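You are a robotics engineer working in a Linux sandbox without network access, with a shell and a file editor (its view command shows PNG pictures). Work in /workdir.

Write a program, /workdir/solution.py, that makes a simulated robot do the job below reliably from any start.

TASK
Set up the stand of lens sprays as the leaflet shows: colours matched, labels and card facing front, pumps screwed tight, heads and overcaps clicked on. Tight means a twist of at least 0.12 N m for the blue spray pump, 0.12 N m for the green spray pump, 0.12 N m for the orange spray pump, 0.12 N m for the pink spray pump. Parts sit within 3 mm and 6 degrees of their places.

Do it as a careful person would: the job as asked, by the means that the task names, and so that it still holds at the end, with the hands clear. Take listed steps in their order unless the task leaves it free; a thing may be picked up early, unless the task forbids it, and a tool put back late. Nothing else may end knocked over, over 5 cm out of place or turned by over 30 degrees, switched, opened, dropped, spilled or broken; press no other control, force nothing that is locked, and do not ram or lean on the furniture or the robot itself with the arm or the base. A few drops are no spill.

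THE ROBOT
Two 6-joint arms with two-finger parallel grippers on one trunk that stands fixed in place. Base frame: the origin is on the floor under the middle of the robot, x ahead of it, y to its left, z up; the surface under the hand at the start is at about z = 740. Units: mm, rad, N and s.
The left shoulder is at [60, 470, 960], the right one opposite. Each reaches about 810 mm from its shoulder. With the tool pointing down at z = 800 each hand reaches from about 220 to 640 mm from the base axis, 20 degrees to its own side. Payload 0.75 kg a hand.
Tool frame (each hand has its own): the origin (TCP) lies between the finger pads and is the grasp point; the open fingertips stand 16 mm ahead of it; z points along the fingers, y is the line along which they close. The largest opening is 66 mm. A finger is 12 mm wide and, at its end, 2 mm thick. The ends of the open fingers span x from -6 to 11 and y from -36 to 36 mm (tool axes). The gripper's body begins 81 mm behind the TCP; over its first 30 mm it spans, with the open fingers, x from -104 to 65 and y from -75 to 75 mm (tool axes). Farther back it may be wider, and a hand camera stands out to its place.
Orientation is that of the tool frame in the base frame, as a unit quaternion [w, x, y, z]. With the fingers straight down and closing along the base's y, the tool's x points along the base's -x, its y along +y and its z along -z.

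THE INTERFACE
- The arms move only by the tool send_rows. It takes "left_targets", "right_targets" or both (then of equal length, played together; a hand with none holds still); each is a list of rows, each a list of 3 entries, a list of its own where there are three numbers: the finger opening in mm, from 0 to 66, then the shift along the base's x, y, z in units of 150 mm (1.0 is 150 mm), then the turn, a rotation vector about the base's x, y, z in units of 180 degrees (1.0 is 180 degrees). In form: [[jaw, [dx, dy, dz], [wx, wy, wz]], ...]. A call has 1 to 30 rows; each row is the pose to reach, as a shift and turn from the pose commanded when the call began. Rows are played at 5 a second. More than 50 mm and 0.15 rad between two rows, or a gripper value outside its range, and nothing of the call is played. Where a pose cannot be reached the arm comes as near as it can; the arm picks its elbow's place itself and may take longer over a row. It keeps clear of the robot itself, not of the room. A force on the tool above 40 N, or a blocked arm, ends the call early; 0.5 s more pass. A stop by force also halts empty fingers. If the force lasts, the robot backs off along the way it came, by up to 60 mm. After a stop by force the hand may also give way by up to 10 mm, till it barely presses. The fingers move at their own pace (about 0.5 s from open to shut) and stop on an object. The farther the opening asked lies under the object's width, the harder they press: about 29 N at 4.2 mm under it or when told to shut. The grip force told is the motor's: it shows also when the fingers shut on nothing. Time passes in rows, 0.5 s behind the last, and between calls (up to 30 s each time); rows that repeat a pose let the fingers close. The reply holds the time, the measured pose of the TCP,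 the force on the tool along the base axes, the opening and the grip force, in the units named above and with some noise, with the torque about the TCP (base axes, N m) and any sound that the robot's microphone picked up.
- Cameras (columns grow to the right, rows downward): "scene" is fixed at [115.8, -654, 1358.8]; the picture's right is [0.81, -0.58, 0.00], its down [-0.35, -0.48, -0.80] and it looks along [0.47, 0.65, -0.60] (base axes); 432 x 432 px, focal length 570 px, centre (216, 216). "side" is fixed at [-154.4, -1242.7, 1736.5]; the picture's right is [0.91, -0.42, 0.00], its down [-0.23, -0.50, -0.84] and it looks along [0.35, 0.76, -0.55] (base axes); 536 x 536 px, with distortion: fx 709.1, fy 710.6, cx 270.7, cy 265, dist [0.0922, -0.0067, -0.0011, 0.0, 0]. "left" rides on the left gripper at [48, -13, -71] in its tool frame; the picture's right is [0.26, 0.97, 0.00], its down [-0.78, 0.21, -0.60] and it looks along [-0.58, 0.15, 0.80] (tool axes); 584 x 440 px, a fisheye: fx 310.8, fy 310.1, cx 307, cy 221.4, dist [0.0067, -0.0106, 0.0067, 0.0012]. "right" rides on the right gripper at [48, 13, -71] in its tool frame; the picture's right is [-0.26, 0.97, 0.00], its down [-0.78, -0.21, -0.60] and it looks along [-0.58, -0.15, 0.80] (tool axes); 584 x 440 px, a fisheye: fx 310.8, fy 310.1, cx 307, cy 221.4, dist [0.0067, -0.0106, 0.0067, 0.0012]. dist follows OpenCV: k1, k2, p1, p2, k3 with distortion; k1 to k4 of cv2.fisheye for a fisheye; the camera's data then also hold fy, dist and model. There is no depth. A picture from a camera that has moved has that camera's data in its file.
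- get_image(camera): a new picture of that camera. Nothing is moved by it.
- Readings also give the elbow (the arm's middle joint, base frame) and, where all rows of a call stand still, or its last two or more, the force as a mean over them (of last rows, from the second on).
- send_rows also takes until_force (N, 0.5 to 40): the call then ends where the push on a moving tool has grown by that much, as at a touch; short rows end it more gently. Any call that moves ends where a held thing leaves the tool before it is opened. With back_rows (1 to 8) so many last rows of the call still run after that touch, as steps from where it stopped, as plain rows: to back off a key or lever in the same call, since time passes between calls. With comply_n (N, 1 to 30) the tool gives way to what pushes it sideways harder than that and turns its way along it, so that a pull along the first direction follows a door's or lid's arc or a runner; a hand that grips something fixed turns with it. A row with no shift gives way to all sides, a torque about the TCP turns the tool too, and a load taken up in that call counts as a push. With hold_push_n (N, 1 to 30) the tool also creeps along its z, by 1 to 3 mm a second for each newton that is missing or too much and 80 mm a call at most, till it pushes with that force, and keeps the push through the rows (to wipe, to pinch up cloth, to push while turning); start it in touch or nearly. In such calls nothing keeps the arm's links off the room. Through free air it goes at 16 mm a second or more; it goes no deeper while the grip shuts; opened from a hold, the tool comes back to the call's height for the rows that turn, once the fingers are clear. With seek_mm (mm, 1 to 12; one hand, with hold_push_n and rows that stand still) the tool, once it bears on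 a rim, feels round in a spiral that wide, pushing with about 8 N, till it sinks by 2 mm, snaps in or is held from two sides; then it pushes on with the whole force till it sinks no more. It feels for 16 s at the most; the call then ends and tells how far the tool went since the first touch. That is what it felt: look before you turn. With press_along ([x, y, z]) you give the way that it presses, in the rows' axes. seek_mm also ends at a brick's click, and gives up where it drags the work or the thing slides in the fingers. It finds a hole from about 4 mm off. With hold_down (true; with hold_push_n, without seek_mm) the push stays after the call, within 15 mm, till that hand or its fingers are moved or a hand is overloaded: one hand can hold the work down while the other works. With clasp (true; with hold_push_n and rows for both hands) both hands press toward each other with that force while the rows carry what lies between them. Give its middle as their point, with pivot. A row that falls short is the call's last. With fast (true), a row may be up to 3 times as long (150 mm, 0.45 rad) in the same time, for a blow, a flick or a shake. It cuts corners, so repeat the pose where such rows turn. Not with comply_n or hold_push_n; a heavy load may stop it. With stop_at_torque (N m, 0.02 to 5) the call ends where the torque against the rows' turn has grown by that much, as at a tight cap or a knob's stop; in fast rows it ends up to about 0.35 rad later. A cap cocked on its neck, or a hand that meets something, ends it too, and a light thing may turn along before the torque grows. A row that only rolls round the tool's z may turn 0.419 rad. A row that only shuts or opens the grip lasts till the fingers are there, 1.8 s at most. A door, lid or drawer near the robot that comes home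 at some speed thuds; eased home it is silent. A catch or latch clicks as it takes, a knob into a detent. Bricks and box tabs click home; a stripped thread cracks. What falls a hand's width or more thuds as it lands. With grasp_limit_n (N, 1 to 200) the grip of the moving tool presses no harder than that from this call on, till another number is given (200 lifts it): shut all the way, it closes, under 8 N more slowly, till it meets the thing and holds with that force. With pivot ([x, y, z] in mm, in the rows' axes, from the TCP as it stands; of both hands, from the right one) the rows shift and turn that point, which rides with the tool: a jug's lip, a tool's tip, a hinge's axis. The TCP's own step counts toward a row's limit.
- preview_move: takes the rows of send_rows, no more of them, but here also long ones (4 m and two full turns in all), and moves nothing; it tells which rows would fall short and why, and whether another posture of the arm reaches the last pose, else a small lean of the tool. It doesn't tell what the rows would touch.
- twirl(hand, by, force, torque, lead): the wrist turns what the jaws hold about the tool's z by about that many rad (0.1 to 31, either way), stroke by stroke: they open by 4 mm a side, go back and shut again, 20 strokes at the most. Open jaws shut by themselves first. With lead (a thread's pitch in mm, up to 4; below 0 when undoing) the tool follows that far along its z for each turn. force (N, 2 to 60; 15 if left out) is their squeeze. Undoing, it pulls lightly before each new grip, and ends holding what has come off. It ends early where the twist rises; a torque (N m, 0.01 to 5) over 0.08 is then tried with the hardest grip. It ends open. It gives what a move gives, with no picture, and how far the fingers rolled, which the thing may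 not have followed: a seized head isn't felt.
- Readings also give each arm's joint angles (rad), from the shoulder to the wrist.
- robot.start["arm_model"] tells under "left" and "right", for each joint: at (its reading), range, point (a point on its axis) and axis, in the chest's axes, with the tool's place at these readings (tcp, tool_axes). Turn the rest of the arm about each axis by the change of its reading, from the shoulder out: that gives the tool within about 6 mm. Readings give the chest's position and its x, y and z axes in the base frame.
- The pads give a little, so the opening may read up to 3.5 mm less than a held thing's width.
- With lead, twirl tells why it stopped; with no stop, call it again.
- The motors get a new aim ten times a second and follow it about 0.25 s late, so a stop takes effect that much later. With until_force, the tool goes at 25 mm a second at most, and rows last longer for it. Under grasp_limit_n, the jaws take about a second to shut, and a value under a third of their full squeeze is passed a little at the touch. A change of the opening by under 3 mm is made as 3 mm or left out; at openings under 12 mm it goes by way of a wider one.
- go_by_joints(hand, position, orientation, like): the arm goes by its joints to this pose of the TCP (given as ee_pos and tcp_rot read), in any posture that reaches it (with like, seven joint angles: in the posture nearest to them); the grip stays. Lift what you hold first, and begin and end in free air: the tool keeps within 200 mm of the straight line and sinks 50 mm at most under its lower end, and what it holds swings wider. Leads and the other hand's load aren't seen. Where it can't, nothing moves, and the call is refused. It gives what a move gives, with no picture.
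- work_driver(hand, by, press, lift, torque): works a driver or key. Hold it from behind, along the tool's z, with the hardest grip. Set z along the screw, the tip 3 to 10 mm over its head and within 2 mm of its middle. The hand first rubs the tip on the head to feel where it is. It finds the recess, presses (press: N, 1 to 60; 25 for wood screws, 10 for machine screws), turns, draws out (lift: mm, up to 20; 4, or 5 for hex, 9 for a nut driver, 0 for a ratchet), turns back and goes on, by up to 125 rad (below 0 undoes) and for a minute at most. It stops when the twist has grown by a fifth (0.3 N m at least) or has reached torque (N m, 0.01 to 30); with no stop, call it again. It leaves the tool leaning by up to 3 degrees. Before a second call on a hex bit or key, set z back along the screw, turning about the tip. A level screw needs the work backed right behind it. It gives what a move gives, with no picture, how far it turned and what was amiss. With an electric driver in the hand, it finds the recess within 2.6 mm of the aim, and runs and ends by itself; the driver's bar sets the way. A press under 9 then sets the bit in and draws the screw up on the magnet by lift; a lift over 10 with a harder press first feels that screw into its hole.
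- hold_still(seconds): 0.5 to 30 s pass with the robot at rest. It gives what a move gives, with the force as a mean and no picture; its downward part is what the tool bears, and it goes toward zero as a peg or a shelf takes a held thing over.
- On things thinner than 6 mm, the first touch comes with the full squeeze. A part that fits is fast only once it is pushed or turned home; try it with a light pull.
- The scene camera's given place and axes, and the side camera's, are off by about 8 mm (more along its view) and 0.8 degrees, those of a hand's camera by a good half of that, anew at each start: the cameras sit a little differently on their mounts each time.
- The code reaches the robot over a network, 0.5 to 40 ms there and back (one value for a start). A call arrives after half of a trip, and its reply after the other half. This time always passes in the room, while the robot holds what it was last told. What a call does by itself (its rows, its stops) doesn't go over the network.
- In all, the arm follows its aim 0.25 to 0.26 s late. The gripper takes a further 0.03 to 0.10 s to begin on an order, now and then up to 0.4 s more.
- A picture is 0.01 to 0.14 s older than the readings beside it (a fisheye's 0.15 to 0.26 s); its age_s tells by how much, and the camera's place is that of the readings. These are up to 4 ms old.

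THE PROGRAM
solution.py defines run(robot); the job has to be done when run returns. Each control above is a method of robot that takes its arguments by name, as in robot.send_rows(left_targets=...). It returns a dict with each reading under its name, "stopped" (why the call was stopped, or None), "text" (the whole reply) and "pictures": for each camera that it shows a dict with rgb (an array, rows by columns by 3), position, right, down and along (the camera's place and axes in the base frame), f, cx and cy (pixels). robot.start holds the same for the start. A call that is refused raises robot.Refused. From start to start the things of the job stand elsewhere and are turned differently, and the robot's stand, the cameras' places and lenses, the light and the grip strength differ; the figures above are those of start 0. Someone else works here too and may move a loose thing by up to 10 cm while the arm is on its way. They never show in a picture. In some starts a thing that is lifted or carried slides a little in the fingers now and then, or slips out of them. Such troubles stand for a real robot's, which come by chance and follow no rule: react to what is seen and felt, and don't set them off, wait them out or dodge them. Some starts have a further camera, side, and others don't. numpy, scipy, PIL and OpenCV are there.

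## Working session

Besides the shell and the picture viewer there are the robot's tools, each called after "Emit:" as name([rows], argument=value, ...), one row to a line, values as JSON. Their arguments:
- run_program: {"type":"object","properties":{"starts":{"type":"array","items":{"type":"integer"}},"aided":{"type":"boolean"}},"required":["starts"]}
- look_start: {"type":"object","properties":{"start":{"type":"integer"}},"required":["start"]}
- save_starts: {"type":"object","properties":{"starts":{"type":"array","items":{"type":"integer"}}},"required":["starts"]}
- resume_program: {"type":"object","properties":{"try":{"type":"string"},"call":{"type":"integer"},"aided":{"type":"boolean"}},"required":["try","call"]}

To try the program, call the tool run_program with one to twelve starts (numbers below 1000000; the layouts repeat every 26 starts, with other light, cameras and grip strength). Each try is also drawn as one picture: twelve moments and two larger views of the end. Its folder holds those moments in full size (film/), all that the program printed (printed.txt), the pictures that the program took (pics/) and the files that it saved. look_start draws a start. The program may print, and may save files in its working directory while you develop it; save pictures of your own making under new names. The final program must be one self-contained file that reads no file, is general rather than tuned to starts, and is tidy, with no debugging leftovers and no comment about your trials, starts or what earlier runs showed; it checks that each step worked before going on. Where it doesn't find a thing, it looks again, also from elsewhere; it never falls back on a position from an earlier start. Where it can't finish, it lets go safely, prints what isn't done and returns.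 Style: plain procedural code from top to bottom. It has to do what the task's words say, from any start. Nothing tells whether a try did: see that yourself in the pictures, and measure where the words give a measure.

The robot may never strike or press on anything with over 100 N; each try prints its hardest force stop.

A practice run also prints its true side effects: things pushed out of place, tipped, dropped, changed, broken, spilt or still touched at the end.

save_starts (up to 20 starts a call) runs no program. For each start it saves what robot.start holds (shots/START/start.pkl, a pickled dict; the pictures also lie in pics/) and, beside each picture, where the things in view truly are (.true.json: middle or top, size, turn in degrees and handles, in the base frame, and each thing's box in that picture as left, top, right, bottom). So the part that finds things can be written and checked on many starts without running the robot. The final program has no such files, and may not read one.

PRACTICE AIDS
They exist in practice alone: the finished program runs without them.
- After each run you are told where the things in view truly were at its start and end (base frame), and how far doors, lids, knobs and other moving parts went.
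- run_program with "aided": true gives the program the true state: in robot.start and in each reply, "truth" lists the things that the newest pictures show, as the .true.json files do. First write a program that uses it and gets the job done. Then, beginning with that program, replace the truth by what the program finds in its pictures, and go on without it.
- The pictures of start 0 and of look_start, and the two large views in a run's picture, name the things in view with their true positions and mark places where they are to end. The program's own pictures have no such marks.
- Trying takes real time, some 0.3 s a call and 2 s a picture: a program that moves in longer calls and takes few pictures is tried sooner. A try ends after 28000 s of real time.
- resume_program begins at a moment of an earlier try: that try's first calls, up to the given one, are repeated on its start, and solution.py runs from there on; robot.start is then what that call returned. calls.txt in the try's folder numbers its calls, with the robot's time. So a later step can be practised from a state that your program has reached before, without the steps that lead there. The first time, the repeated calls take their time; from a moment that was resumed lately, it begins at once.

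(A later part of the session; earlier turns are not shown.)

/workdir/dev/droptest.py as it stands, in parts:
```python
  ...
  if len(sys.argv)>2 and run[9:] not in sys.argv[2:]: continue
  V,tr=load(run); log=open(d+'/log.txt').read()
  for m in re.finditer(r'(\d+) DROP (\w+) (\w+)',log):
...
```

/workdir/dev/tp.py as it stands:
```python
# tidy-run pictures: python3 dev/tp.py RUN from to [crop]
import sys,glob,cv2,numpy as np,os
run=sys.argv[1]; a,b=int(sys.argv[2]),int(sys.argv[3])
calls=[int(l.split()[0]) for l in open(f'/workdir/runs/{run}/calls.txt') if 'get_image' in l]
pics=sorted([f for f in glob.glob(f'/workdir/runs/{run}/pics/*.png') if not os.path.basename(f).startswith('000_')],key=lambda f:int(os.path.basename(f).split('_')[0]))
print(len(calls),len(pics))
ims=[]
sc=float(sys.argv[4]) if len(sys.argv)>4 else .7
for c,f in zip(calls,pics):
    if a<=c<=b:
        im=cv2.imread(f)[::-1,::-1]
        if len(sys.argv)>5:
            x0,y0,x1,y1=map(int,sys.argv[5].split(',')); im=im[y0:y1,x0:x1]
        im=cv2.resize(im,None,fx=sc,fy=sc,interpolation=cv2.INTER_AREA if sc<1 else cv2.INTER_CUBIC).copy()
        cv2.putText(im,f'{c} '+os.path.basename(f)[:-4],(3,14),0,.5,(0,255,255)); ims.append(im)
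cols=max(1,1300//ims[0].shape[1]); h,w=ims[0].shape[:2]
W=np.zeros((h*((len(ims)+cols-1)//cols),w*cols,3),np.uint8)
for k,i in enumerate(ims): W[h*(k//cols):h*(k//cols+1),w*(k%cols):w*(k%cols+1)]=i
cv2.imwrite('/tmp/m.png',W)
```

```bash
cd /workdir && cat src/e_see.py src/c_cam.py
```

```text
# ---------------------------------------------------------------- measuring things in pictures

HUES = {"blue": (222, 32, 0.35), "green": (125, 48, 0.3), "orange": (22, 13, 0.68), "pink": (335, 30, 0.33)}


def ramp(values, middle, width):
    return np.clip((values - middle) / width + 0.5, 0, 1)


def likeness(rgb, paint):
    """How much colours look like a paint, from 0 to 1."""
    hsv = cv2.cvtColor(np.float32(rgb).reshape(-1, 1, 3) / 255, cv2.COLOR_RGB2HSV).reshape(np.shape(rgb))
    hue, strength, light = np.moveaxis(hsv, -1, 0)
    if paint == "dark":
        return ramp(-light, -0.45, 0.2) * ramp(rgb[..., 2] + 14.0 - 0.85 * rgb[..., 0], 0, 14)
    if paint == "shade":
        return -2 * np.log(light + 0.05)
    if paint == "white":
        return ramp(-strength, -0.3, 0.25)
    middle, spread, least = HUES[paint]
    return ramp(spread - np.abs(wrap((hue - middle) * DEG)) / DEG, 0, 8) * ramp(strength, least, 0.14) * ramp(light, 0.1, 0.06)


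def outline(view, thing, part, frame):
    """A part's outline as far as it shows: points in the thing's frame, pixels, outward directions."""
    points, along, first, second = np.moveaxis(part["edges"], 1, 0)
    to_eye = apply(inverse(frame), view["eye"][:3, 3]) - points
    rim = (first * to_eye).sum(1) * (second * to_eye).sum(1) < 0
    points, along, outward = points[rim], along[rim], unit(first + second)[rim]
    across = unit(np.cross(along, to_eye[rim]))
    across *= np.sign((across * outward).sum(1))[:, None]
    points = points + part["rounding"] * (outward[:, 2:] > 0) * (across - outward / (outward * first[rim]).sum(1)[:, None])
    pixels, ahead, outside = (project(view, apply(frame, p)) for p in (points, points + along, points + across))
    normals = unit((ahead - pixels)[:, ::-1] * (1, -1))
    normals *= np.sign((normals * (outside - pixels)).sum(1))[:, None]
    keep = in_picture(view, pixels, 6)
    keep[keep] = in_sight(view, apply(frame, points[keep]), [thing], None if part["paint"] == "shade" else part)
    return points[keep], pixels[keep], normals[keep]


def find_edges(view, pixels, normals, paint, reach):
    """The three likeliest edges along each normal: how many pixels out they lie, and their worth."""
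    steps = np.arange(-reach - 4, reach + 4.5)
    spots = pixels[:, None] + steps[:, None] * normals[:, None]
    line = np.mean([sample(view["rgb"], spots + aside * normals[:, None, ::-1] * (1, -1)) for aside in (-1.2, 0, 1.2)], 0)
    windows = np.lib.stride_tricks.sliding_window_view(line, 7, axis=1)
    step = norm(windows @ np.array([0, 0.35, 0.65, 0, -0.65, -0.35, 0]))
    worth = step ** 2 / (step ** 2 + (0.1 * norm(windows.mean(-1)) + 6) ** 2)
    drop = 0 if paint is None else np.lib.stride_tricks.sliding_window_view(
        likeness(line, paint), 7, axis=1) @ np.array([1, 1, 1, 0, -1, -1, -1]) / 3
    before, peak, after = step[:, :-2], step[:, 1:-1], step[:, 2:]
    worth = (worth * np.clip(0.45 + 0.55 * drop, 0, 1))[:, 1:-1] * (peak >= before) * (peak > after)
    shifts = steps[4:-4] + np.clip(0.5 * (before - after) / np.minimum(before - 2 * peak + after, -1e-3), -0.5, 0.5)
    best = np.argsort(-worth, axis=1)[:, :3]
    return np.take_along_axis(shifts, best, 1), np.take_along_axis(worth, best, 1)


def match_edges(slopes, shifts, worths, spread, guesses, widths):
    """The unknowns that put most outline points on an edge, and the worth of each point's edge."""
    for width in widths:
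        misses = shifts - (guesses @ slopes.T)[..., None]
        pulls = worths * np.exp(-0.5 * (misses / width[:, None]) ** 2)
        chosen = pulls.argmax(2)[..., None]
        pull, miss = (np.take_along_axis(values, chosen, 2)[..., 0] for values in (pulls, misses))
        weighted = slopes.T * (0.6 * pull / width ** 2)[:, None]
        merit = 0.6 * pull.sum(1) - 0.5 * ((guesses / spread) ** 2).sum(1)
        guesses = guesses + np.linalg.solve(weighted @ slopes + np.diag(spread ** -2.0), (
            (weighted * miss[:, None]).sum(2) - guesses / spread ** 2)[..., None])[..., 0]
    return guesses[merit.argmax()], pull[merit.argmax()]


def fit(thing, views, spread, reach=8.0, swivel=0.0):
    """Moves a thing with its riders till their outlines lie on the pictures' edges; returns how well they do.

    spread: how far the pose may be off along and about each axis; swivel: and about the thing's
    own z; reach: how far to look, in mm.
    """
    if not views:
        return 0.0
    begin, middle = thing["pose"], SHAPES[thing["kind"]][0]["middle"]
    parts = [(member, part, inverse(begin) @ member["pose"])
             for member in [thing] + riders(thing) for part in SHAPES[member["kind"]]]
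    sizes = np.array([view["focal"][0] / norm(apply(place_of(thing, view), middle) - view["eye"][:3, 3]) for view in views])
    play_of = [0.1 if view["hand"] == thing.get("hand") or len(views) == 1 else 0.35 for view in views]
    spread = np.maximum(np.r_[spread, swivel, 0.15, np.repeat(play_of, 3)], 1e-6)
    unknown, chance = np.zeros(len(spread)), np.random.default_rng(0)
    for span in (reach, max(reach / 3, 1.5), 1.5):
        lines = [(np.zeros((0, len(spread))), np.zeros((0, 3)), np.zeros((0, 3)), np.zeros(0))]
        for number, view in enumerate(views):
            own = slice(8 + 3 * number, 11 + 3 * number)
            frame = moved(place_of(thing, view), unknown[own])
            carrier = (frame @ inverse(thing["pose"]))[:3, :3]
            for member, part, seat in parts:
                points, pixels, normals = outline(view, member, part, frame @ seat)
                if len(points) < 3:
                    continue
                shifts, worths = find_edges(view, pixels, normals, paint_of(member, part),
                                            int(np.clip(span * sizes[number], 3, 45)))
                points, slope = apply(seat, points), np.zeros((len(points), len(spread)))
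                slope[:, own] = np.stack([((project(view, apply(frame, points) + 0.1 * axis) - pixels) * normals).sum(1) * 10
                                          for axis in np.eye(3)], 1)
                slope[:, :3] = slope[:, own] @ carrier
                slope[:, 3:6] = np.cross((points - middle) @ thing["pose"][:3, :3].T, slope[:, :3])
                slope[:, 6] = slope[:, 3:6] @ thing["pose"][:3, 2]
                shifts, slope[:, 7] = shifts + (slope @ unknown)[:, None], 1
                lines.append((slope, shifts, worths, np.full(len(points), sizes[number])))
        slopes, shifts, worths, scales = (np.concatenate(column) for column in zip(*lines))
        count = int(np.clip(12000 / (len(slopes) + 1), 2, 60)) if span == reach else 1
        guesses = np.tile(unknown, (count, 1))
        guesses[1:, :7] += chance.normal(size=(count - 1, 7)) * spread[:7]
        widths = [np.maximum(scales * span * share, 0.8) for share in (0.3, 0.3, 0.2, 0.12, 0.07, 0.04, 0.04, 0.04)]
        unknown, pull = match_edges(slopes, shifts, worths, spread, guesses, widths)
        rot = spin(unknown[3:6]) @ begin[:3, :3] @ turn(2, unknown[6])
        put(thing, pose(apply(begin, middle) + unknown[:3] - rot @ middle, rot))
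    return pull.sum() / max(len(pull), 15)


def find_mount(hand, views):
    """Finds how a camera sits on its hand from the edges of the open fingers."""
    view = dict(views[0], rgb=np.percentile([v["rgb"] for v in views], 75, axis=0).astype(np.uint8))
    (tip, back, front, _, thick), (root, far_back, far_front, far_inner, far_outer) = FINGER[:2]
    lines = [((back, 0, tip), (far_back, far_inner, root), 14), ((front, thick, tip), (far_front, far_outer, root), 14),
             ((back, 0, tip), (front, 0, tip), 5)]
    points = np.vstack([np.linspace(a, b, count + 2)[1:-1] for a, b, count in lines])
    along = np.vstack([np.tile(unit(np.subtract(b, a)), (count, 1)) for a, b, count in lines])
    points = points + (0, view["hands"][hand][1] / 2, 0)
    points, along = np.vstack([points, points * (1, -1, 1)]) + (0, PAD[1], 0), np.vstack([along, along * (1, -1, 1)])

    def seen(mount, where):
        view["eye"] = pose(view["mount"][:3, 3] + mount[:3], spin(mount[3:6]) @ view["mount"][:3, :3])
        return project(view, where)

    mount, spread = np.zeros(7), np.array([4, 4, 6, 0.008, 0.008, 0.008, 0.2])
    for reach in (40, 25, 12, 6, 3):
        pixels = seen(mount, points)
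        normals = unit((seen(mount, points + along) - pixels)[:, ::-1] * (1, -1))
        inside = np.repeat(pixels.reshape(2, -1, 2).mean(1), len(points) // 2, 0)
        normals *= np.sign(((pixels - inside) * normals).sum(1))[:, None]
        shift, worth = (values[:, 0] for values in find_edges(view, pixels, normals, "shade", reach))
        found = worth > 0.6
        slopes = np.stack([((seen(mount + step, points) - pixels) * normals).sum(1) * 1e4
                           for step in np.eye(7) * 1e-4], 1)[found] + np.eye(7)[6]
        misses = shift[found] + slopes[:, :6] @ mount[:6]
        for _ in range(5):
            weight = 6 / (1 + ((misses - slopes @ mount) / (reach / 3)) ** 2)
            mount = np.linalg.solve((slopes.T * weight) @ slopes + np.diag(spread ** -2.0), (slopes.T * weight) @ misses)
    if (np.abs(misses - slopes @ mount) < 1).sum() < 45:
        raise Failed(f"the fingers are not found in the {hand} camera's pictures")
    STATE["mount"][hand], STATE["lens"][hand] = mount[:6], view


# ---------------------------------------------------------------- cameras

def make_view(hand, picture, reading):
    """A hand camera's picture together with the arm's readings at that moment."""
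    q, tool = read_arm(hand, reading)
    left, _, right = np.linalg.svd(np.array([picture["right"], picture["down"], picture["along"]]).T)
    view = {"hand": hand, "rgb": np.asarray(picture["rgb"], np.uint8), "q": q,
            "slip": tool[:3, 3] - forward(hand, q)[:3, 3],
            "mount": inverse(tool) @ pose(picture["position"], left @ right),
            "focal": np.array([picture["f"], picture["fy"]]),
            "middle": np.array([picture["cx"], picture["cy"]]), "dist": np.asarray(picture["dist"]),
            "hands": {h: (tool_pose(h, reading), reading[h + "_grip_width"]) for h in HANDS}}
    place_view(view, STATE["offset"][hand], STATE["mount"][hand])
    return view


def camera_pose(view, offset, mount):
    tool = moved(forward(view["hand"], view["q"] + offset), view["slip"])
    return tool, tool @ pose(view["mount"][:3, 3] + mount[:3], spin(mount[3:]) @ view["mount"][:3, :3])


def place_view(view, offset, mount):
    tool, view["eye"] = camera_pose(view, offset, mount)
    view["hands"][view["hand"]] = (tool, view["hands"][view["hand"]][1])


def look(hand):
    picture = call("get_image", camera=hand)["pictures"][hand]
    return make_view(hand, picture, STATE["reading"])


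def bent_angle(view, angle):
    k = view["dist"]
    return 1 + angle ** 2 * (k[0] + angle ** 2 * (k[1] + angle ** 2 * (k[2] + angle ** 2 * k[3])))


def project(view, points):
    """Pixels of points of the base frame."""
    local = (points - view["eye"][:3, 3]) @ view["eye"][:3, :3]
    angle = np.minimum(np.arctan2(norm(local[..., :2]), local[..., 2]), 1.5)
    return view["middle"] + view["focal"] * unit(local[..., :2]) * (angle * bent_angle(view, angle))[..., None]


def local_rays(view, pixels):
    flat = (np.asarray(pixels, float) - view["middle"]) / view["focal"]
    angle = norm(flat)
    for _ in range(5):
        angle = norm(flat) / bent_angle(view, angle)
    return np.concatenate([unit(flat) * np.sin(angle)[..., None], np.cos(angle)[..., None]], -1)


def rays(view, pixels):
    return local_rays(view, pixels) @ view["eye"][:3, :3].T


def in_picture(view, pixels, margin=2):
    rows, columns = view["rgb"].shape[:2]
    return ((pixels >= margin) & (pixels <= (columns - 1 - margin, rows - 1 - margin))).all(-1) & (
        norm((pixels - view["middle"]) / view["focal"]) < 1.05)


def sample(image, pixels):
    """Interpolated values of an image at pixels."""
    flat = np.asarray(pixels, np.float32).reshape(-1, 2)
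    padded = np.resize(flat, (len(flat) // 1000 + 1, 1000, 2))
    values = cv2.remap(image, padded, None, cv2.INTER_LINEAR)
    return values.reshape((-1,) + image.shape[2:])[:len(flat)].reshape(np.shape(pixels)[:-1] + image.shape[2:])


# ---------------------------------------------------------------- self-calibration
# The readings are off by an angle at each joint, and each camera sits a little askew.
# Both are found by bundle adjustment over picture features seen from many postures.

def feature_tracks(views):
    """For features seen in three pictures or more: picture number, feature number and ray."""
    sift = cv2.SIFT_create(nfeatures=1200, contrastThreshold=0.015)
    pixels, marks = [], []
    for view in views:
        points, described = sift.detectAndCompute(cv2.cvtColor(view["rgb"], cv2.COLOR_RGB2GRAY), None)
        pixels.append(np.array([point.pt for point in points]) - 0.25)
        marks.append(np.sqrt(described / described.sum(1, keepdims=True)))
    first = np.cumsum([0] + [len(p) for p in pixels])
    world = [rays(view, p) for view, p in zip(views, pixels)]
    links = []
    for i in range(len(views)):
        for j in range(i):
            gap = np.sqrt(np.maximum(2 - 2 * marks[i] @ marks[j].T, 0))
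            b, two = gap.argmin(1), np.partition(gap, 1, axis=1)
            a = np.nonzero((two[:, 0] < 0.72 * two[:, 1]) & (gap.argmin(0)[b] == np.arange(len(b))))[0]
            b = b[a]
            base = unit(views[i]["eye"][:3, 3] - views[j]["eye"][:3, 3])
            across = np.abs((unit(np.cross(base, world[i][a])) * world[j][b]).sum(1))
            keep = (across < 0.1) & (norm(pixels[i][a] - pixels[j][b]) > 4)
            if keep.sum() >= 10:
                links.append(np.c_[a + first[i], b + first[j]][keep])
    if not links:
        raise Failed("the pictures have too little in common to calibrate the arms")
    links = np.vstack(links)
    graph = sparse.coo_matrix((np.ones(len(links)), links.T), shape=(first[-1],) * 2)
    track = connected_components(graph, directed=False)[1]
    shot = np.repeat(np.arange(len(views)), np.diff(first))
    counts = np.zeros((track.max() + 1, len(views)), int)
    np.add.at(counts, (track, shot), 1)
    keep = ((counts.sum(1) >= 3) & (counts.max(1) == 1))[track]
    seen = np.vstack([local_rays(view, p) for view, p in zip(views, pixels)])
    return shot[keep], np.unique(track[keep], return_inverse=True)[1], seen[keep]


def calibrate(views):
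    """Finds joint offsets and camera mounts, and with them the places from which the pictures were taken."""
    shot, track, seen = feature_tracks(views)
    count, total = len(views), track.max() + 1
    spread = np.r_[np.tile([.015, .008, .008, .04, .025, .03, .25, .25, .25, .002, .002, .003], 2),
                   np.tile([.25, .25, .25, .0008, .0008, .0008], count)]
    unknown = np.zeros(len(spread))

    def eye(number, values):
        own = values[12 * HANDS.index(views[number]["hand"]):][:12]
        frame = camera_pose(views[number], own[:6], STATE["mount"][views[number]["hand"]] + own[6:])[1]
        wobble = values[24 + 6 * number:][:6]
        return pose(frame[:3, 3] + wobble[:3], spin(wobble[3:]) @ frame[:3, :3])

    for step in range(22):
        eyes = np.array([eye(i, unknown) for i in range(count)])
        chain = np.zeros((6 * count, len(unknown)))
        chain[:, 24:] = np.eye(6 * count)
        for i in range(count):
            for k in 12 * HANDS.index(views[i]["hand"]) + np.arange(12):
                nudged = eye(i, unknown + 1e-5 * (np.arange(len(unknown)) == k))
                chain[6 * i:6 * i + 6, k] = np.r_[nudged[:3, 3] - eyes[i, :3, 3],
                                                  rotvec(nudged[:3, :3] @ eyes[i, :3, :3].T)] / 1e-5
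        origin, ray = eyes[shot, :3, 3], np.einsum("nij,nj->ni", eyes[shot, :3, :3], seen)
        across = np.eye(3) - ray[:, :, None] * ray[:, None]
        scale, weight = max(0.05 * 0.75 ** step, 0.0015), np.ones(len(shot))
        for _ in range(4):
            hold, pull = np.zeros((total, 3, 3)) + 1e-12 * np.eye(3), np.zeros((total, 3))
            np.add.at(hold, track, across * weight[:, None, None])
            np.add.at(pull, track, np.einsum("nij,nj->ni", across, origin) * weight[:, None])
            points = np.linalg.solve(hold, pull[..., None])[..., 0]
            far, miss = norm(points[track] - origin), unit(points[track] - origin) - ray
            trust = (far > 80) / (1 + (norm(miss) / scale) ** 2) ** 2
            weight = trust / (far + 1) ** 2 + 1e-12
        root = np.sqrt(trust)[:, None, None] / max(scale, 0.002)
        by_point = across / (far[:, None, None] + 1) * root
        by_eye = np.concatenate([-by_point, -np.cross(ray[:, None], np.eye(3)) * root], 2)
        lines = np.arange(len(shot) + 1)
        of_eye = sparse.bsr_matrix((by_eye, shot, lines), shape=(3 * len(shot), 6 * count)).tocsr()
        of_point = sparse.bsr_matrix((by_point, track, lines), shape=(3 * len(shot), 3 * total)).tocsr()
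        blocks = np.zeros((total, 3, 3)) + 1e-6 * np.eye(3)
        np.add.at(blocks, track, by_point.swapaxes(1, 2) @ by_point)
        loose = sparse.bsr_matrix((np.linalg.inv(blocks), np.arange(total), np.arange(total + 1))).tocsr()
        mixed, error = of_eye.T @ of_point, (miss * root[:, 0]).ravel()
        normal = chain.T @ (of_eye.T @ of_eye - mixed @ loose @ mixed.T).toarray() @ chain
        slope = chain.T @ (of_eye.T @ error - mixed @ (loose @ (of_point.T @ error)))
        unknown -= np.linalg.solve(normal + np.diag(spread ** -2.0), slope + unknown / spread ** 2)
    good = norm(miss) < 0.004
    for number, hand in enumerate(HANDS):
        if good[np.array([view["hand"] == hand for view in views])[shot]].sum() < 200:
            raise Failed(f"the {hand} arm could not be calibrated")
    eyes = [eye(number, unknown) for number in range(count)]
    for number, hand in enumerate(HANDS):
        STATE["offset"][hand] = unknown[12 * number:][:6]
        STATE["mount"][hand] = STATE["mount"][hand] + unknown[12 * number + 6:][:6]
    for view, frame in zip(views, eyes):
        place_view(view, STATE["offset"][view["hand"]], STATE["mount"][view["hand"]])
        view["eye"] = frame
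```

```bash
cd /workdir && python3 dev/tp.py 033_start194 1569 1620 0.7
```

```text
508 508
```

View /tmp/m.png

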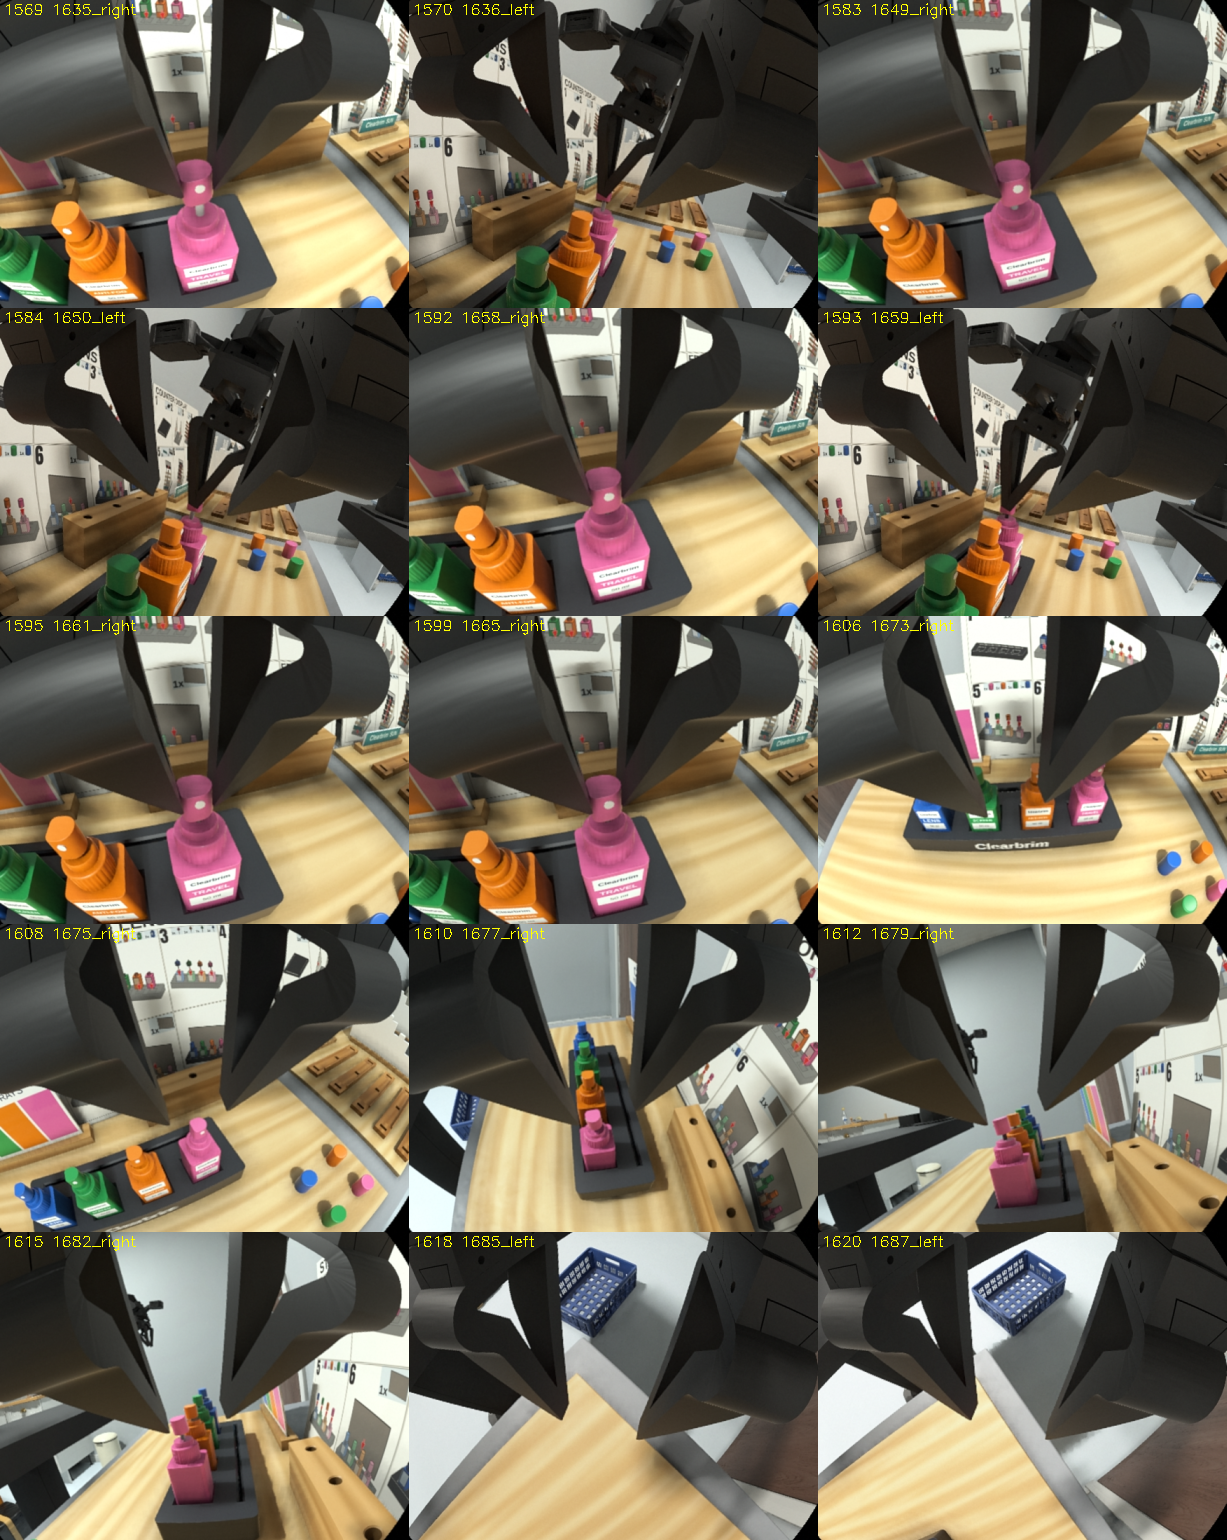

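```bash
cd /workdir && grep -H -B3 "ALONG" runs/0{24,25,26,27,28,29,30,32}_*/log.txt 2>/dev/null | grep -E "ALONG" | sed 's/runs\///; s/\/log.txt//' | cut -c1-110; ls runs | sed 's/_.*//' | sort | uniq -c | tail -12; cat dev/common.py | head -40; cat dev/j.py; df -h /workdir | tail -1
```

```text
024_start32: 213 ALONG [0.29 0.6 ] [-0.39  0.08 15.66]
024_start36: 214 ALONG [0.37 0.28] [ 0.69  0.11 13.18]
024_start36: 283 ALONG [0.16 0.41] [-0.71 -0.92  9.99]
024_start38: 109 ALONG [0.17 0.4 ] [ 1.08 -0.08 13.41]
024_start41: 311 ALONG [0.22 0.39] [ 0.32 -0.11 13.49]
024_start44: 222 ALONG [0.26 0.53] [ 2.46  1.04 17.37]
024_start47: 225 ALONG [0.28 0.34] [ 0.07 -1.29 10.65]
024_start47: 335 ALONG [0.2  0.49] [-0.33 -0.22  9.34]
024_start47: 342 ALONG [0.16 0.47] [ 0.91 -1.93 13.97]
024_start49: 213 ALONG [0.41 0.66] [1.64 1.08 9.72]
024_start51: 424 ALONG [0.18 0.39] [ 1.38  0.55 13.86]
026_start100: 227 ALONG [0.32 0.58] [-0.66  0.71 12.87]
026_start100: 234 ALONG [0.3  0.67] [-0.88  1.45 15.98]
026_start100: 239 ALONG [0.3  0.66] [-1.8   1.4  12.77]
026_start102: 218 ALONG [0.32 0.52] [ 0.84  0.95 13.46]
026_start102: 271 ALONG [0.2  0.56] [-0.54 -0.82 11.72]
026_start102: 297 ALONG [0.24 0.28] [ 1.3  -1.   11.13]
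026_start102: 322 ALONG [0.15 0.47] [-1.59 -0.24 10.17]
026_start102: 365 ALONG [0.19 0.51] [ 0.44  1.26 12.81]
026_start67: 296 ALONG [0.16 0.53] [ 1.41 -0.23 13.22]
026_start81: 392 ALONG [0.18 0.48] [ 0.01 -0.81 12.74]
026_start84: 155 ALONG [0.3  0.55] [-0.25  1.   11.53]
026_start84: 162 ALONG [0.28 0.54] [ 0.11 -0.87  9.38]
026_start85: 290 ALONG [0.4  0.18] [ 0.57 -0.96 13.15]
026_start94: 133 ALONG [0.31 0.52] [ 0.04  2.37 11.64]
026_start94: 203 ALONG [0.43 0.32] [ 0.98  0.42 15.39]
026_start94: 272 ALONG [0.22 0.48] [ 1.07 -0.77 10.03]
026_start95: 215 ALONG [0.36 0.57] [-0.41  1.67 13.  ]
026_start95: 294 ALONG [0.22 0.22] [ 1.34 -0.18 10.38]
026_start95: 302 ALONG [0.15 0.43] [-0.43  1.77 14.95]
026_start95: 314 ALONG [0.22 0.46] [ 0.17 -0.32 13.28]
028_start104: 232 ALONG [0.29 0.63] [ 0.38  1.31 14.28]
028_start104: 237 ALONG [0.31 0.62] [-0.45 -0.18  9.43]
028_start106: 252 ALONG [0.17 0.21] [ 2.03  0.05 13.53]
028_start106: 324 ALONG [0.19 0.45] [ 0.17  1.87 13.69]
028_start109: 134 ALONG [0.39 0.63] [-0.75  0.85  9.71]
028_start109: 394 ALONG [0.11 0.43] [ 0.39 -0.93 14.05]
028_start112: 200 ALONG [0.68 0.35] [ 0.14  0.36 11.22]
028_start112: 271 ALONG [0.2  0.45] [ 0.03 -0.72  9.65]
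028_start112: 282 ALONG [0.19 0.52] [ 0.92 -1.27 13.8 ]
028_start112: 305 ALONG [0.18 0.53] [-0.32  0.61 12.63]
028_start116: 271 ALONG [0.04 0.4 ] [-0.36 -1.98 11.49]
028_start119: 195 ALONG [0.15 0.35] [ 0.55  0.7  14.74]
028_start125: 217 ALONG [0.32 0.51] [-0.15 -0.34 13.71]
028_start127: 294 ALONG [0.33 0.61] [ 1.81  1.78 16.06]
028_start127: 299 ALONG [0.39 0.66] [-0.5  -0.14 14.11]
028_start127: 387 ALONG [0.34 0.17] [ 0.13 -0.35  9.92]
029_start131: 345 ALONG [0.36 0.2 ] [ 0.33 -0.87 12.41]
029_start136: 160 ALONG [0.14 0.48] [-0.38  0.81 11.08]
029_start136: 165 ALONG [0.13 0.41] [ 0.31 -0.    9.52]
029_start136: 172 ALONG [0.14 0.44] [ 1.26 -1.25 10.35]
029_start136: 179 ALONG [0.12 0.46] [-2.38  0.48 12.42]
029_start136: 186 ALONG [0.18 0.44] [-0.37 -0.39 13.54]
029_start139: 280 ALONG [0.23 0.44] [ 0.92 -1.3  10.27]
029_start141: 217 ALONG [0.33 0.5 ] [ 1.66 -0.61  9.4 ]
029_start146: 228 ALONG [0.42 0.17] [-1.27  0.04 12.49]
029_start150: 188 ALONG [0.27 0.57] [-0.26  0.2  10.2 ]
029_start150: 193 ALONG [0.29 0.26] [-0.27  0.8  15.13]
029_start150: 198 ALONG [0.06 0.5 ] [-0.55  0.65 12.08]
029_start150: 205 ALONG [0.14 0.53] [ 0.82 -0.57 17.9 ]
029_start150: 210 ALONG [0.27 0.5 ] [-0.98  2.28 12.24]
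030_start5: 114 ALONG [0.46 0.19] [ 0.21  0.36 11.73]
032_start11:  93 ALONG [0.18 0.33] [ 0.89 -0.26 10.06]
032_start11: 131 ALONG [0.34 0.58] [0.94 1.32 9.58]
032_start14: 229 ALONG [0.14 0.54] [ 0.92  0.95 14.03]
032_start22: 212 ALONG [0.19 0.47] [ 0.07 -0.61 13.25]
032_start24: 221 ALONG [0.17 0.47] [ 0.53  0.83 15.85]
032_start24: 230 ALONG [0.18 0.41] [-0.96 -0.54  9.08]
032_start3: 105 ALONG [0.22 0.39] [ 1.18  1.87 15.65]
032_start6: 218 ALONG [0.57 0.35] [0.48 2.21 9.16]
032_start6: 301 ALONG [0.19 0.42] [ 0.63 -0.56 10.61]
      1 021
     12 022
     12 023
     12 024
     12 025
     12 026
     12 028
     12 029
     12 030
     12 031
     12 032
     12 033
KIND={'bottle':'bottle','pump':'pump','head':'head','overcap':'cap','card':'card'}
def from_truth(truth):
    th={}
    for t in truth:
        w=t['name'].split()
        if w[-1] not in KIND: continue
        kind=KIND[w[-1]]; col=w[0] if kind!='card' else None
        R=turn(2,(t['yaw']+90)*DEG)
        if t['tilt']>45: R=turn(2,t['yaw']*DEG)@turn(1,90*DEG)
        cz={'bottle':37,'pump':-10,'head':7,'cap':13.5,'card':85}[kind]
        th[kind,col]=dict(kind=kind,colour=col,pose=pose(np.array(t['centre'])-R@[0,0,cz],R))
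    C=th['card',None]['pose'][:3,3]
    for k in FIXED: th[k,None]=dict(kind=k,colour=None,pose=pose(C+(-117,-160,-1)))
    return th
def aided_world(robot):
    take_over(robot)
    views=survey()
    tr={}
    for r in [robot.start]+[call('get_image',camera='scene')]:
        for t in r['truth']: tr[t['name']]=t
    th=STATE['things']=from_truth(tr.values())
    for k,t in th.items():
        if k[0] in('fixtures','mat'): continue
        fit(t,views,[4,4,3,0,0.03*(k[0]=='card'),0.2*has_heading(t)])
    for k in('fixtures','mat'): th[k,None]['pose']=th['stand',None]['pose']
    return th
def truth(*names):
    r=call('get_image',camera='scene')
    for t in r['truth']:
        if any(n in t['name'] for n in names): note('TRUE',t['name'],t['centre'],t['yaw'],t['tilt'],t['foot_top_z'])
def seat(col): return STATE['things']['stand',None]['pose']@pose((-14,90-60*COLOURS.index(col),10))

def run(robot):
  try:
    if 'SAVED' in globals():
        restore(robot); job(robot,STATE['parts'],STATE['done'])
    else: job(robot)
  except Enough: print("enough")
  finally: dump()
/dev/vda        252G   15G   68G  18% /
```

```bash
cd /workdir && cat src/b_move.py; sed -n 1,140p src/d_shape.py
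```

```text
# ---------------------------------------------------------------- moving the soft arms
# Joint angles here are true ones: the reading plus the calibrated offset. The motors' aim
# lies beyond them by the sag under gravity, the friction and a bias that is learnt on the way.

FRICTION = np.array([0.0012, 0.012, 0.005, 0.0035, 0.005, 0.003])
STIFFNESS = np.array([400.0, 250, 220, 150, 100, 20]) * 1000


def call(name, **arguments):
    try:
        reply = getattr(STATE["robot"], name)(**arguments)
    except STATE["robot"].Refused as refusal:
        raise Failed(f"{name} was refused: {refusal}")
    if "left_ee_pos" in reply:
        STATE["reading"] = reply
    heard = reply["text"].partition("heard:")[2]
    STATE["snaps"] = max(STATE["snaps"] + ("snap" in heard) - ("pop" in heard), 0)
    return reply


def read_arm(hand, reading):
    """Joint angles and tool pose as the motors report them."""
    q = np.array(reading[hand + "_joint angles"], float)[[0, 1, 3, 4, 5, 6]]
    return q, pose(reading[hand + "_ee_pos"], forward(hand, q)[:3, :3])


def joints(hand):
    return read_arm(hand, STATE["reading"])[0] + STATE["offset"][hand]


def tool_pose(hand, reading=None):
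    q, tool = read_arm(hand, reading or STATE["reading"])
    return moved(forward(hand, q + STATE["offset"][hand]), tool[:3, 3] - forward(hand, q)[:3, 3])


def opening(hand):
    return STATE["reading"][hand + "_grip_width"]


def sag(hand, q):
    tool, _, axes = linkage(hand, q)
    lever = axes @ np.cross(tool[:3, 2], -UP)
    fore = np.cos(q[1] + q[2] - np.pi / 2)
    return np.array([0, 16 * (np.sin(q[1] + ELBOW_BEND) + 0.6 * fore + 0.15 * lever[1]),
                     7 * (fore + 0.25 * lever[2]), 10 * lever[3], 6 * lever[4], 0]) / 1000


def play(hand, aims, jaw=None, pace=30.0, rest=0, **options):
    """Takes the motors' aim through joint angles, at so many mm a row."""
    if jaw is not None:
        STATE["jaw"][hand] = float(np.clip(jaw, 0, 66))
    path = [STATE["aim"][hand]]
    for aim in np.clip(np.reshape(aims, (-1, 6)), *JOINT_STOPS):
        line = np.linspace(path[-1], aim, 9)
        tools = forward(hand, line)
        turns = norm(rotvec(tools[1:, :3, :3] @ tools[:-1, :3, :3].swapaxes(1, 2)))
        rows = max(8 * norm(np.diff(tools[:, :3, 3], axis=0)).max() / pace, 8 * turns.max() / 0.14,
                   np.abs(aim - path[-1]).max() / 0.2, 1)
        path += list(np.linspace(path[-1], aim, int(np.ceil(rows)) + 1)[1:])
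    path = path[1:] + [path[-1]] * rest
    for part in np.array_split(np.array(path), (len(path) + 23) // 24):
        begin, tools = forward(hand, STATE["aim"][hand]), forward(hand, part)
        shifts = (tools[:, :3, 3] - begin[:3, 3]) / 150
        turns = rotvec(tools[:, :3, :3] @ begin[:3, :3].T) / np.pi
        rows = [[STATE["jaw"][hand], s.tolist(), t.tolist()] for s, t in zip(shifts, turns)]
        reply = call("send_rows", **{hand + "_targets": rows}, **options)
        if reply["stopped"] or "out of reach" in reply["text"]:
            resume(hand, OTHER[hand])
            raise Failed(f"the {hand} arm was stopped: {reply['stopped'] or 'out of reach'}")
        STATE["aim"][hand] = part[-1]


def resume(*hands):
    """Gives the motors of some arms a known aim, at the places where these are."""
    for hand in hands:
        STATE["aim"][hand], STATE["drag"][hand] = joints(hand) - STATE["offset"][hand], np.zeros(6)
        STATE["known"][hand] = False
    for hand in hands:
        aim = np.clip(STATE["aim"][hand] - sag(hand, joints(hand)) + STATE["bias"][hand], *JOINT_STOPS)
        tool = forward(hand, aim)
        call("go_by_joints", hand=hand, position=tool[:3, 3].tolist(),
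             orientation=np.roll(Rotation.from_matrix(tool[:3, :3]).as_quat(), 1).tolist(),
             like=np.insert(aim, 2, 0).tolist())
        STATE["aim"][hand], STATE["known"][hand] = aim, True


def drive(hand, path, force=None, point=None, **options):
    """Goes through true joint angles; with a force, the arm leans on a point with it."""
    aims, last, drag = [], joints(hand), STATE["drag"][hand]
    for q in path:
        drag = np.where(np.abs(q - last) > 0.0012, np.sign(q - last), drag)
        aim = q - STATE["offset"][hand] - sag(hand, q) + FRICTION * drag + STATE["bias"][hand]
        if force is not None:
            aim = aim + jacobian(hand, q, point)[:3].T @ force / STIFFNESS
        aims.append(aim)
        last = q
    STATE["drag"][hand] = drag
    play(hand, aims, **options)


def learn_bias(hand):
    """After a move in free air: what the aim holds beyond sag and friction."""
    q = joints(hand)
    bias = STATE["aim"][hand] - q + STATE["offset"][hand] + sag(hand, q) - FRICTION * STATE["drag"][hand]
    STATE["bias"][hand] = np.clip(bias, -0.035, 0.035)


def line_to(hand, goal, step=12.0):
    """Joint angles along the straight way to a tool pose."""
    begin = tool_pose(hand)
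    shift, twist = goal[:3, 3] - begin[:3, 3], rotvec(goal[:3, :3] @ begin[:3, :3].T)
    share = np.linspace(0, 1, int(max(norm(shift) / step, norm(twist) / 0.1)) + 2)[1:, None]
    tools = pose(begin[:3, 3] + share * shift, spin(share * twist) @ begin[:3, :3])
    path = np.clip(solve_joints(hand, tools), *(JOINT_STOPS + STATE["offset"][hand]))
    if norm((forward(hand, path) - tools)[:, :3, 3]).max() > 15 or path[:, 4].min() < 0.05:
        raise Failed(f"the {hand} arm cannot reach along its way")
    return path


def slide(hand, goal, step=12.0, **options):
    drive(hand, line_to(hand, goal, step), **options)
    learn_bias(hand)


def miss_at(hand, goal, spot, height=None):
    """How far a spot of the tool, and the tool's turn, are off a goal once the shoulder has swung it to a height."""
    tool = tool_pose(hand)
    miss = np.r_[apply(tool, spot) - apply(goal, spot), rotvec(tool[:3, :3] @ goal[:3, :3].T)]
    swing = jacobian(hand, joints(hand), apply(tool, spot))[:, 1]
    return miss if height is None else miss + swing * (height - miss[2]) / swing[2]


def nudge(hand, change, sinking):
    """Changes the motors' aim a little, and by the friction where a light joint turns back or the shoulder begins to sink."""
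    drag = np.where(np.abs(change) > (0.0003, np.inf, np.inf, 0.0008, 0.0008, 0.003), np.sign(change), STATE["drag"][hand])
    drag[1] = 1 if sinking else drag[1]
    aim = STATE["aim"][hand] + change + 0.7 * FRICTION * (drag - STATE["drag"][hand])
    STATE["drag"][hand] = drag
    play(hand, [aim], pace=4)


def steer(hand, spot, miss, drop, follow):
    """One small step: the shoulder drops, the other joints follow by their own measure, the light ones undo a miss."""
    slopes, light = jacobian(hand, joints(hand), apply(tool_pose(hand), spot)), [0, 3, 4, 5]
    weight, change = np.r_[3, 3, 0.5, np.full(3, 70.0)], np.zeros(6)
    part = slopes[:, light] * weight[:, None]
    change[light] = -np.linalg.solve(part.T @ part + 150 * np.eye(4), part.T @ (miss * weight * (1, 1, 0, 1, 1, 1)))
    whole = slopes * np.repeat([1, 300], 3)[:, None]
    plumb = np.linalg.solve(whole.T @ whole + np.diag([0, 0, 2500, 0, 0, 0]), -whole[2])
    change += plumb * follow
    change[1] -= (drop + follow * slopes[2] @ plumb) / slopes[2, 1]
    nudge(hand, change, drop)


def descend(hand, goal, spot, entry=0.0, lowest=0.0, step=4.0, within=0.45):
    """Lowers a spot of the tool along the plumb line through its goal, steering it to the entry.

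    It bears on something when it lags more than the sticky shoulder usually makes it.
    Returns the height over the goal at which it ends.
    """
    lag, usual, waited, hover = 0.0, None, 0, max(entry + 2, lowest)
    level = height = miss_at(hand, goal, spot)[2]
    trace = []
    for _ in range(60):
        near, guided = entry - 1.5 < height < entry + 5, height < entry - 0.5
        miss = miss_at(hand, goal, spot, entry if near else level)
        astray = not guided and norm(miss[:2]) > within
        wait = astray and height < hover + 1.5 and waited < 7
        bears = lag - (4.0 if usual is None else usual) > (4.5 if height < entry + 2 else 15)
        skids = guided and lowest < 0 and norm(miss[:2]) > 6
        if bears or skids or STATE["snaps"] or (height < lowest + 0.8 and not wait):
            break
        drop = 0 if wait else min(step, height - (hover if height > hover + 1.5 else lowest))
        follow, level = (0, entry) if near else (level - height + drop / 2, height - drop / 2)
        steer(hand, spot, 0.8 * miss * astray, drop, follow)
        sunk = height - miss_at(hand, goal, spot)[2]
        if drop and sunk > max(0.4 * drop, 0.9):
            usual = max(lag, lag + drop - sunk, -np.inf if usual is None else usual)
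        lag, waited, height = lag + (drop - sunk) * (drop > 0), waited + wait, height - sunk
        trace.append("(%.1f)%.1f/%.1f" % (norm(miss[:2]), drop, sunk))
    note("    desc", " ".join(trace), miss[:2], round(height, 1), "STOP" * bool(bears), "SKID" * bool(skids))
    return height


def rub(hand, goal, spot):
    """Moves a spot that bears on a rim round its goal in a growing spiral; tells whether it sinks."""
    height = miss_at(hand, goal, spot)[2]
    trace = []
    for step in range(24):
        aside = turn(2, step * 50 * DEG)[:, 0] * (0.8 + 0.12 * step)
        steer(hand, spot, 0.8 * miss_at(hand, moved(goal, aside), spot), 0.2, 0)
        trace.append("%.1f,%.1f,%.1f" % tuple(miss_at(hand, goal, spot)[:3]))
        if miss_at(hand, goal, spot)[2] < height - 1.5:
            break
    note("    RUB", step, round(height, 1), " ".join(trace), STATE["reading"][hand + "_wrist_force"])
    return miss_at(hand, goal, spot)[2] < height - 1.5


def lift(hand, height, aside=0.0):
    """Draws the hand up, unless its load snaps on; no joint is sent on ahead of those that stick."""
    begin = moved(tool_pose(hand), aside)
    drive(hand, line_to(hand, moved(begin, 4 * UP)), pace=4)
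    for _ in range(int(height / 5) + 7):
        risen = (tool_pose(hand) - begin)[2, 3]
        note("   lift", (tool_pose(hand) - begin)[:3, 3], rotvec(tool_pose(hand)[:3, :3] @ begin[:3, :3].T) / DEG)
        if STATE["snaps"]:
            return
        if risen > height - 3:
            return learn_bias(hand)
        play(hand, [STATE["aim"][hand] + 0.85 * (solve_joints(hand, moved(begin, (risen + 7) * UP)) - joints(hand))], pace=4)
    raise Failed(f"the {hand} hand's load is stuck")


def set_jaw(hand, jaw, **options):
    play(hand, [], jaw=jaw, rest=3, **options)


def take_over(robot):
    STATE.update(robot=robot, reading=robot.start, things={}, lens={}, known={}, snaps=0)
    for name in ("offset", "mount", "aim", "drag", "bias"):
        STATE[name] = {hand: np.zeros(6) for hand in HANDS}
    STATE["jaw"] = {hand: 66.0 for hand in HANDS}
    resume(*HANDS)


# ---------------------------------------------------------------- shapes
# A thing is a dict with its kind, its colour and its pose: in the base frame, or in the tool
# frame of the hand that holds it. Its own z points up and its front faces its own -x.

COLOURS = ("blue", "green", "orange", "pink")
FIXED = ("mat", "stand", "holder", "fixtures")
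POCKETS = {colour: np.array([-14.5, 90 - 60 * k, 10]) for k, colour in enumerate(COLOURS)}
SEATS = {"pump": 62 * UP, "head": 23 * UP, "cap": 14.9 * UP}
SLOT, GROOVE = np.array([30.5, 0, 10]), np.array([120.0, 160, 0])


def solid(corners, paint=None, rounding=0.0):
    """A convex solid: corners, face planes, and points on its edges with both faces' normals."""
    corners = np.asarray(corners, float)
    hull, edges = ConvexHull(corners), []
    normals = hull.equations[:, :3]
    for face, neighbours in enumerate(hull.neighbors):
        for k, other in enumerate(neighbours):
            if other > face and normals[face] @ normals[other] < 0.9999:
                a, b = corners[np.delete(hull.simplices[face], k)]
                count = int(np.ceil(norm(b - a) ** 0.75 / 1.6))
                edges += [[a + (b - a) * (i + 0.5) / count, unit(b - a), normals[face], normals[other]]
                          for i in range(count)]
    middle = (corners.min(0) + corners.max(0)) / 2
    return {"corners": corners, "planes": np.unique(hull.equations.round(4), axis=0), "paint": paint, "rounding": rounding,
            "edges": np.array(edges), "middle": middle, "radius": norm(corners - middle).max()}


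def block(half_x, half_y, low, high, corner=0.0, paint=None, rounding=0.0, at=(0, 0)):
    """An upright prism with rounded corners: one radius, or one for each corner."""
    angles = (np.arange(24) + 0.5) * 15 * DEG
    ring, corner = np.c_[np.cos(angles), np.sin(angles)], np.repeat(np.broadcast_to(corner, 4), 6)[:, None]
    ring = np.sign(ring) * ((half_x, half_y) - corner) + ring * corner * 1.004 + at
    return solid([[x, y, z] for x, y in np.unique(ring, axis=0) for z in (low, high)], paint, rounding)


def rod(radius, low, high, paint=None, rounding=0.0):
    return block(radius, radius, low, high, radius, paint, rounding)


def finger(side, stations):
    return solid([[x, PAD[1] + side * y, z] for z, x0, x1, y0, y1 in stations for x in (x0, x1) for y in (y0, y1)])


PAD, FINGERTIP = np.array([2.7, 0.7, 0]), np.array([7.6, 0.7, 16])
FINGER = np.array([[16, -2.1, 7.6, 0, 2.65], [-20, -14.9, 15.1, 3.55, 17.4], [-36, -22, 18.5, 5, 24],
                   [-47, -27, 26, 6, 28], [-80, -24, 22, 7, 28]])
SHAPES = {
    "bottle": [block(16.7, 16.7, 0, 62, 3.8, "own"), rod(8.2, 58, 74, "own")],
    "pump": [rod(12.55, 0, 14.8, "own", 1.6), rod(8.95, 10, 20.1, "own", 1.8), rod(1.95, 20.1, 29.9, "white", 1.7),
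             rod(1.5, -50, 3, "white")],
    "head": [block(6.65, 6.65, 0, 14.1, (3.2, 3.2, 6.65, 6.65), "own"),
             solid(rod(2.15, 6.4, 6.8)["corners"] @ turn(1, np.pi / 2) + 9.5 * UP, "white")],
    "cap": [rod(11, 0, 26.8, "own")],
    "card": [block(1.5, 110, 0, 170)] + [block(0.1, 24.4, 24, 117.3, 0, colour, at=(-1.6, 53.75 * (1.5 - k)))
                                         for k, colour in enumerate(COLOURS)],
    "stand": [block(44.8, 134.9, 0, 30, 6, "dark"), block(1.9, 110.5, 28.4, 28.5, 0, "shade", at=SLOT[:2])] + [
        block(17.4, 17.4, 28.4, 28.5, 0, "shade", at=place[:2]) for place in POCKETS.values()],
    "holder": [block(13.8, 120.5, 0, 17, at=GROOVE[:2]), block(1.85, 110.3, 16.9, 17, 0, "shade", at=GROOVE[:2])],
    "fixtures": [block(20, 120, 0, 56, at=(117, -168)), block(30, 400, -10, 290, at=(185, -335)),
                 block(170, 150, -10, 60, at=(-25, -480)), block(20, 900, -10, 600, at=(305, 0))],
    "mat": [block(171, 295, -9, 0, at=(-24, 0)), block(600, 900, -30, -9)],
}
FINGERS = {side: [finger(side, FINGER[:3]), finger(side, FINGER[2:])] for side in (-1, 1)}


def the(kind, colour=None):
    if (kind, colour) not in STATE["things"]:
        raise Failed(f"the {colour} {kind} is not found")
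    return STATE["things"][kind, colour]


def place_of(thing, view=None):
    """A thing's pose in the base frame, now or when a picture was taken."""
    if not thing.get("hand"):
        return thing["pose"]
    return (view["hands"][thing["hand"]][0] if view else tool_pose(thing["hand"])) @ thing["pose"]


def riders(base):
    """The things that sit on a base, and those that sit on them."""
    seated = [thing for thing in STATE["things"].values() if thing.get("base") is base]
    return seated + [top for thing in seated for top in riders(thing)]


def put(thing, frame):
    """Gives a thing a new pose; its riders go along."""
    change = frame @ inverse(thing["pose"])
    for rider in riders(thing):
        rider["pose"] = change @ rider["pose"]
    thing["pose"] = frame


def seat_on(thing, base, seat):
    """Has a thing sit on a base, at a pose in the base's frame."""
    put(thing, base["pose"] @ seat)
    thing.update(base=base, seat=seat)


def paint_of(thing, part):
    return thing["colour"] if part["paint"] == "own" else part["paint"]


def crossing(part, frame, eye, points, grow):
    """Where lines from an eye (0) through points (1) enter a solid; infinite if they miss it."""
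    back = inverse(frame)
    start, way = apply(back, eye), (points - eye) @ back[:3, :3].T
    if norm(np.cross(part["middle"] - start, unit(way))).min() > part["radius"] + grow:
        return np.full(len(points), np.inf)
    gap, speed = part["planes"] @ np.append(start, 1) - grow, way @ part["planes"][:, :3].T + 1e-9
    enter = np.where(speed < 0, -gap / speed, 0).max(1)
    return np.where(enter < np.where(speed > 0, -gap / speed, np.inf).min(1), enter, np.inf)


def among(item, items):
    return any(item is other for other in items)


def in_sight(view, points, things=(), part=None, paint=None):
    """Which points neither fingers nor things hide; the given things, or this part of them, don't count.

    With a paint, things of that paint also hide the points that lie before them.
    """
    eye, clear = view["eye"][:3, 3], np.ones(len(points), bool)
    if not len(points):
        return clear
    reached = 1 - 1.5 / norm(points - eye)
    for tool, jaw in view["hands"].values():
        for side, pieces in FINGERS.items():
            for piece in pieces:
                clear &= crossing(piece, tool @ pose((0, side * jaw / 2, 0)), eye, points, 1.0) > 1
    for other in STATE["things"].values():
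        for piece in SHAPES[other["kind"]] if other["kind"] != "mat" else ():
            if piece["paint"] == "shade":
                continue
            if not among(other, things) or (part is not None and piece is not part):
                alike = paint is not None and paint_of(other, piece) == paint
                enter = crossing(piece, place_of(other, view), eye, points, 3.0 if alike else 0.4)
                clear &= np.isinf(enter) if alike else enter > reached
    return clear
```

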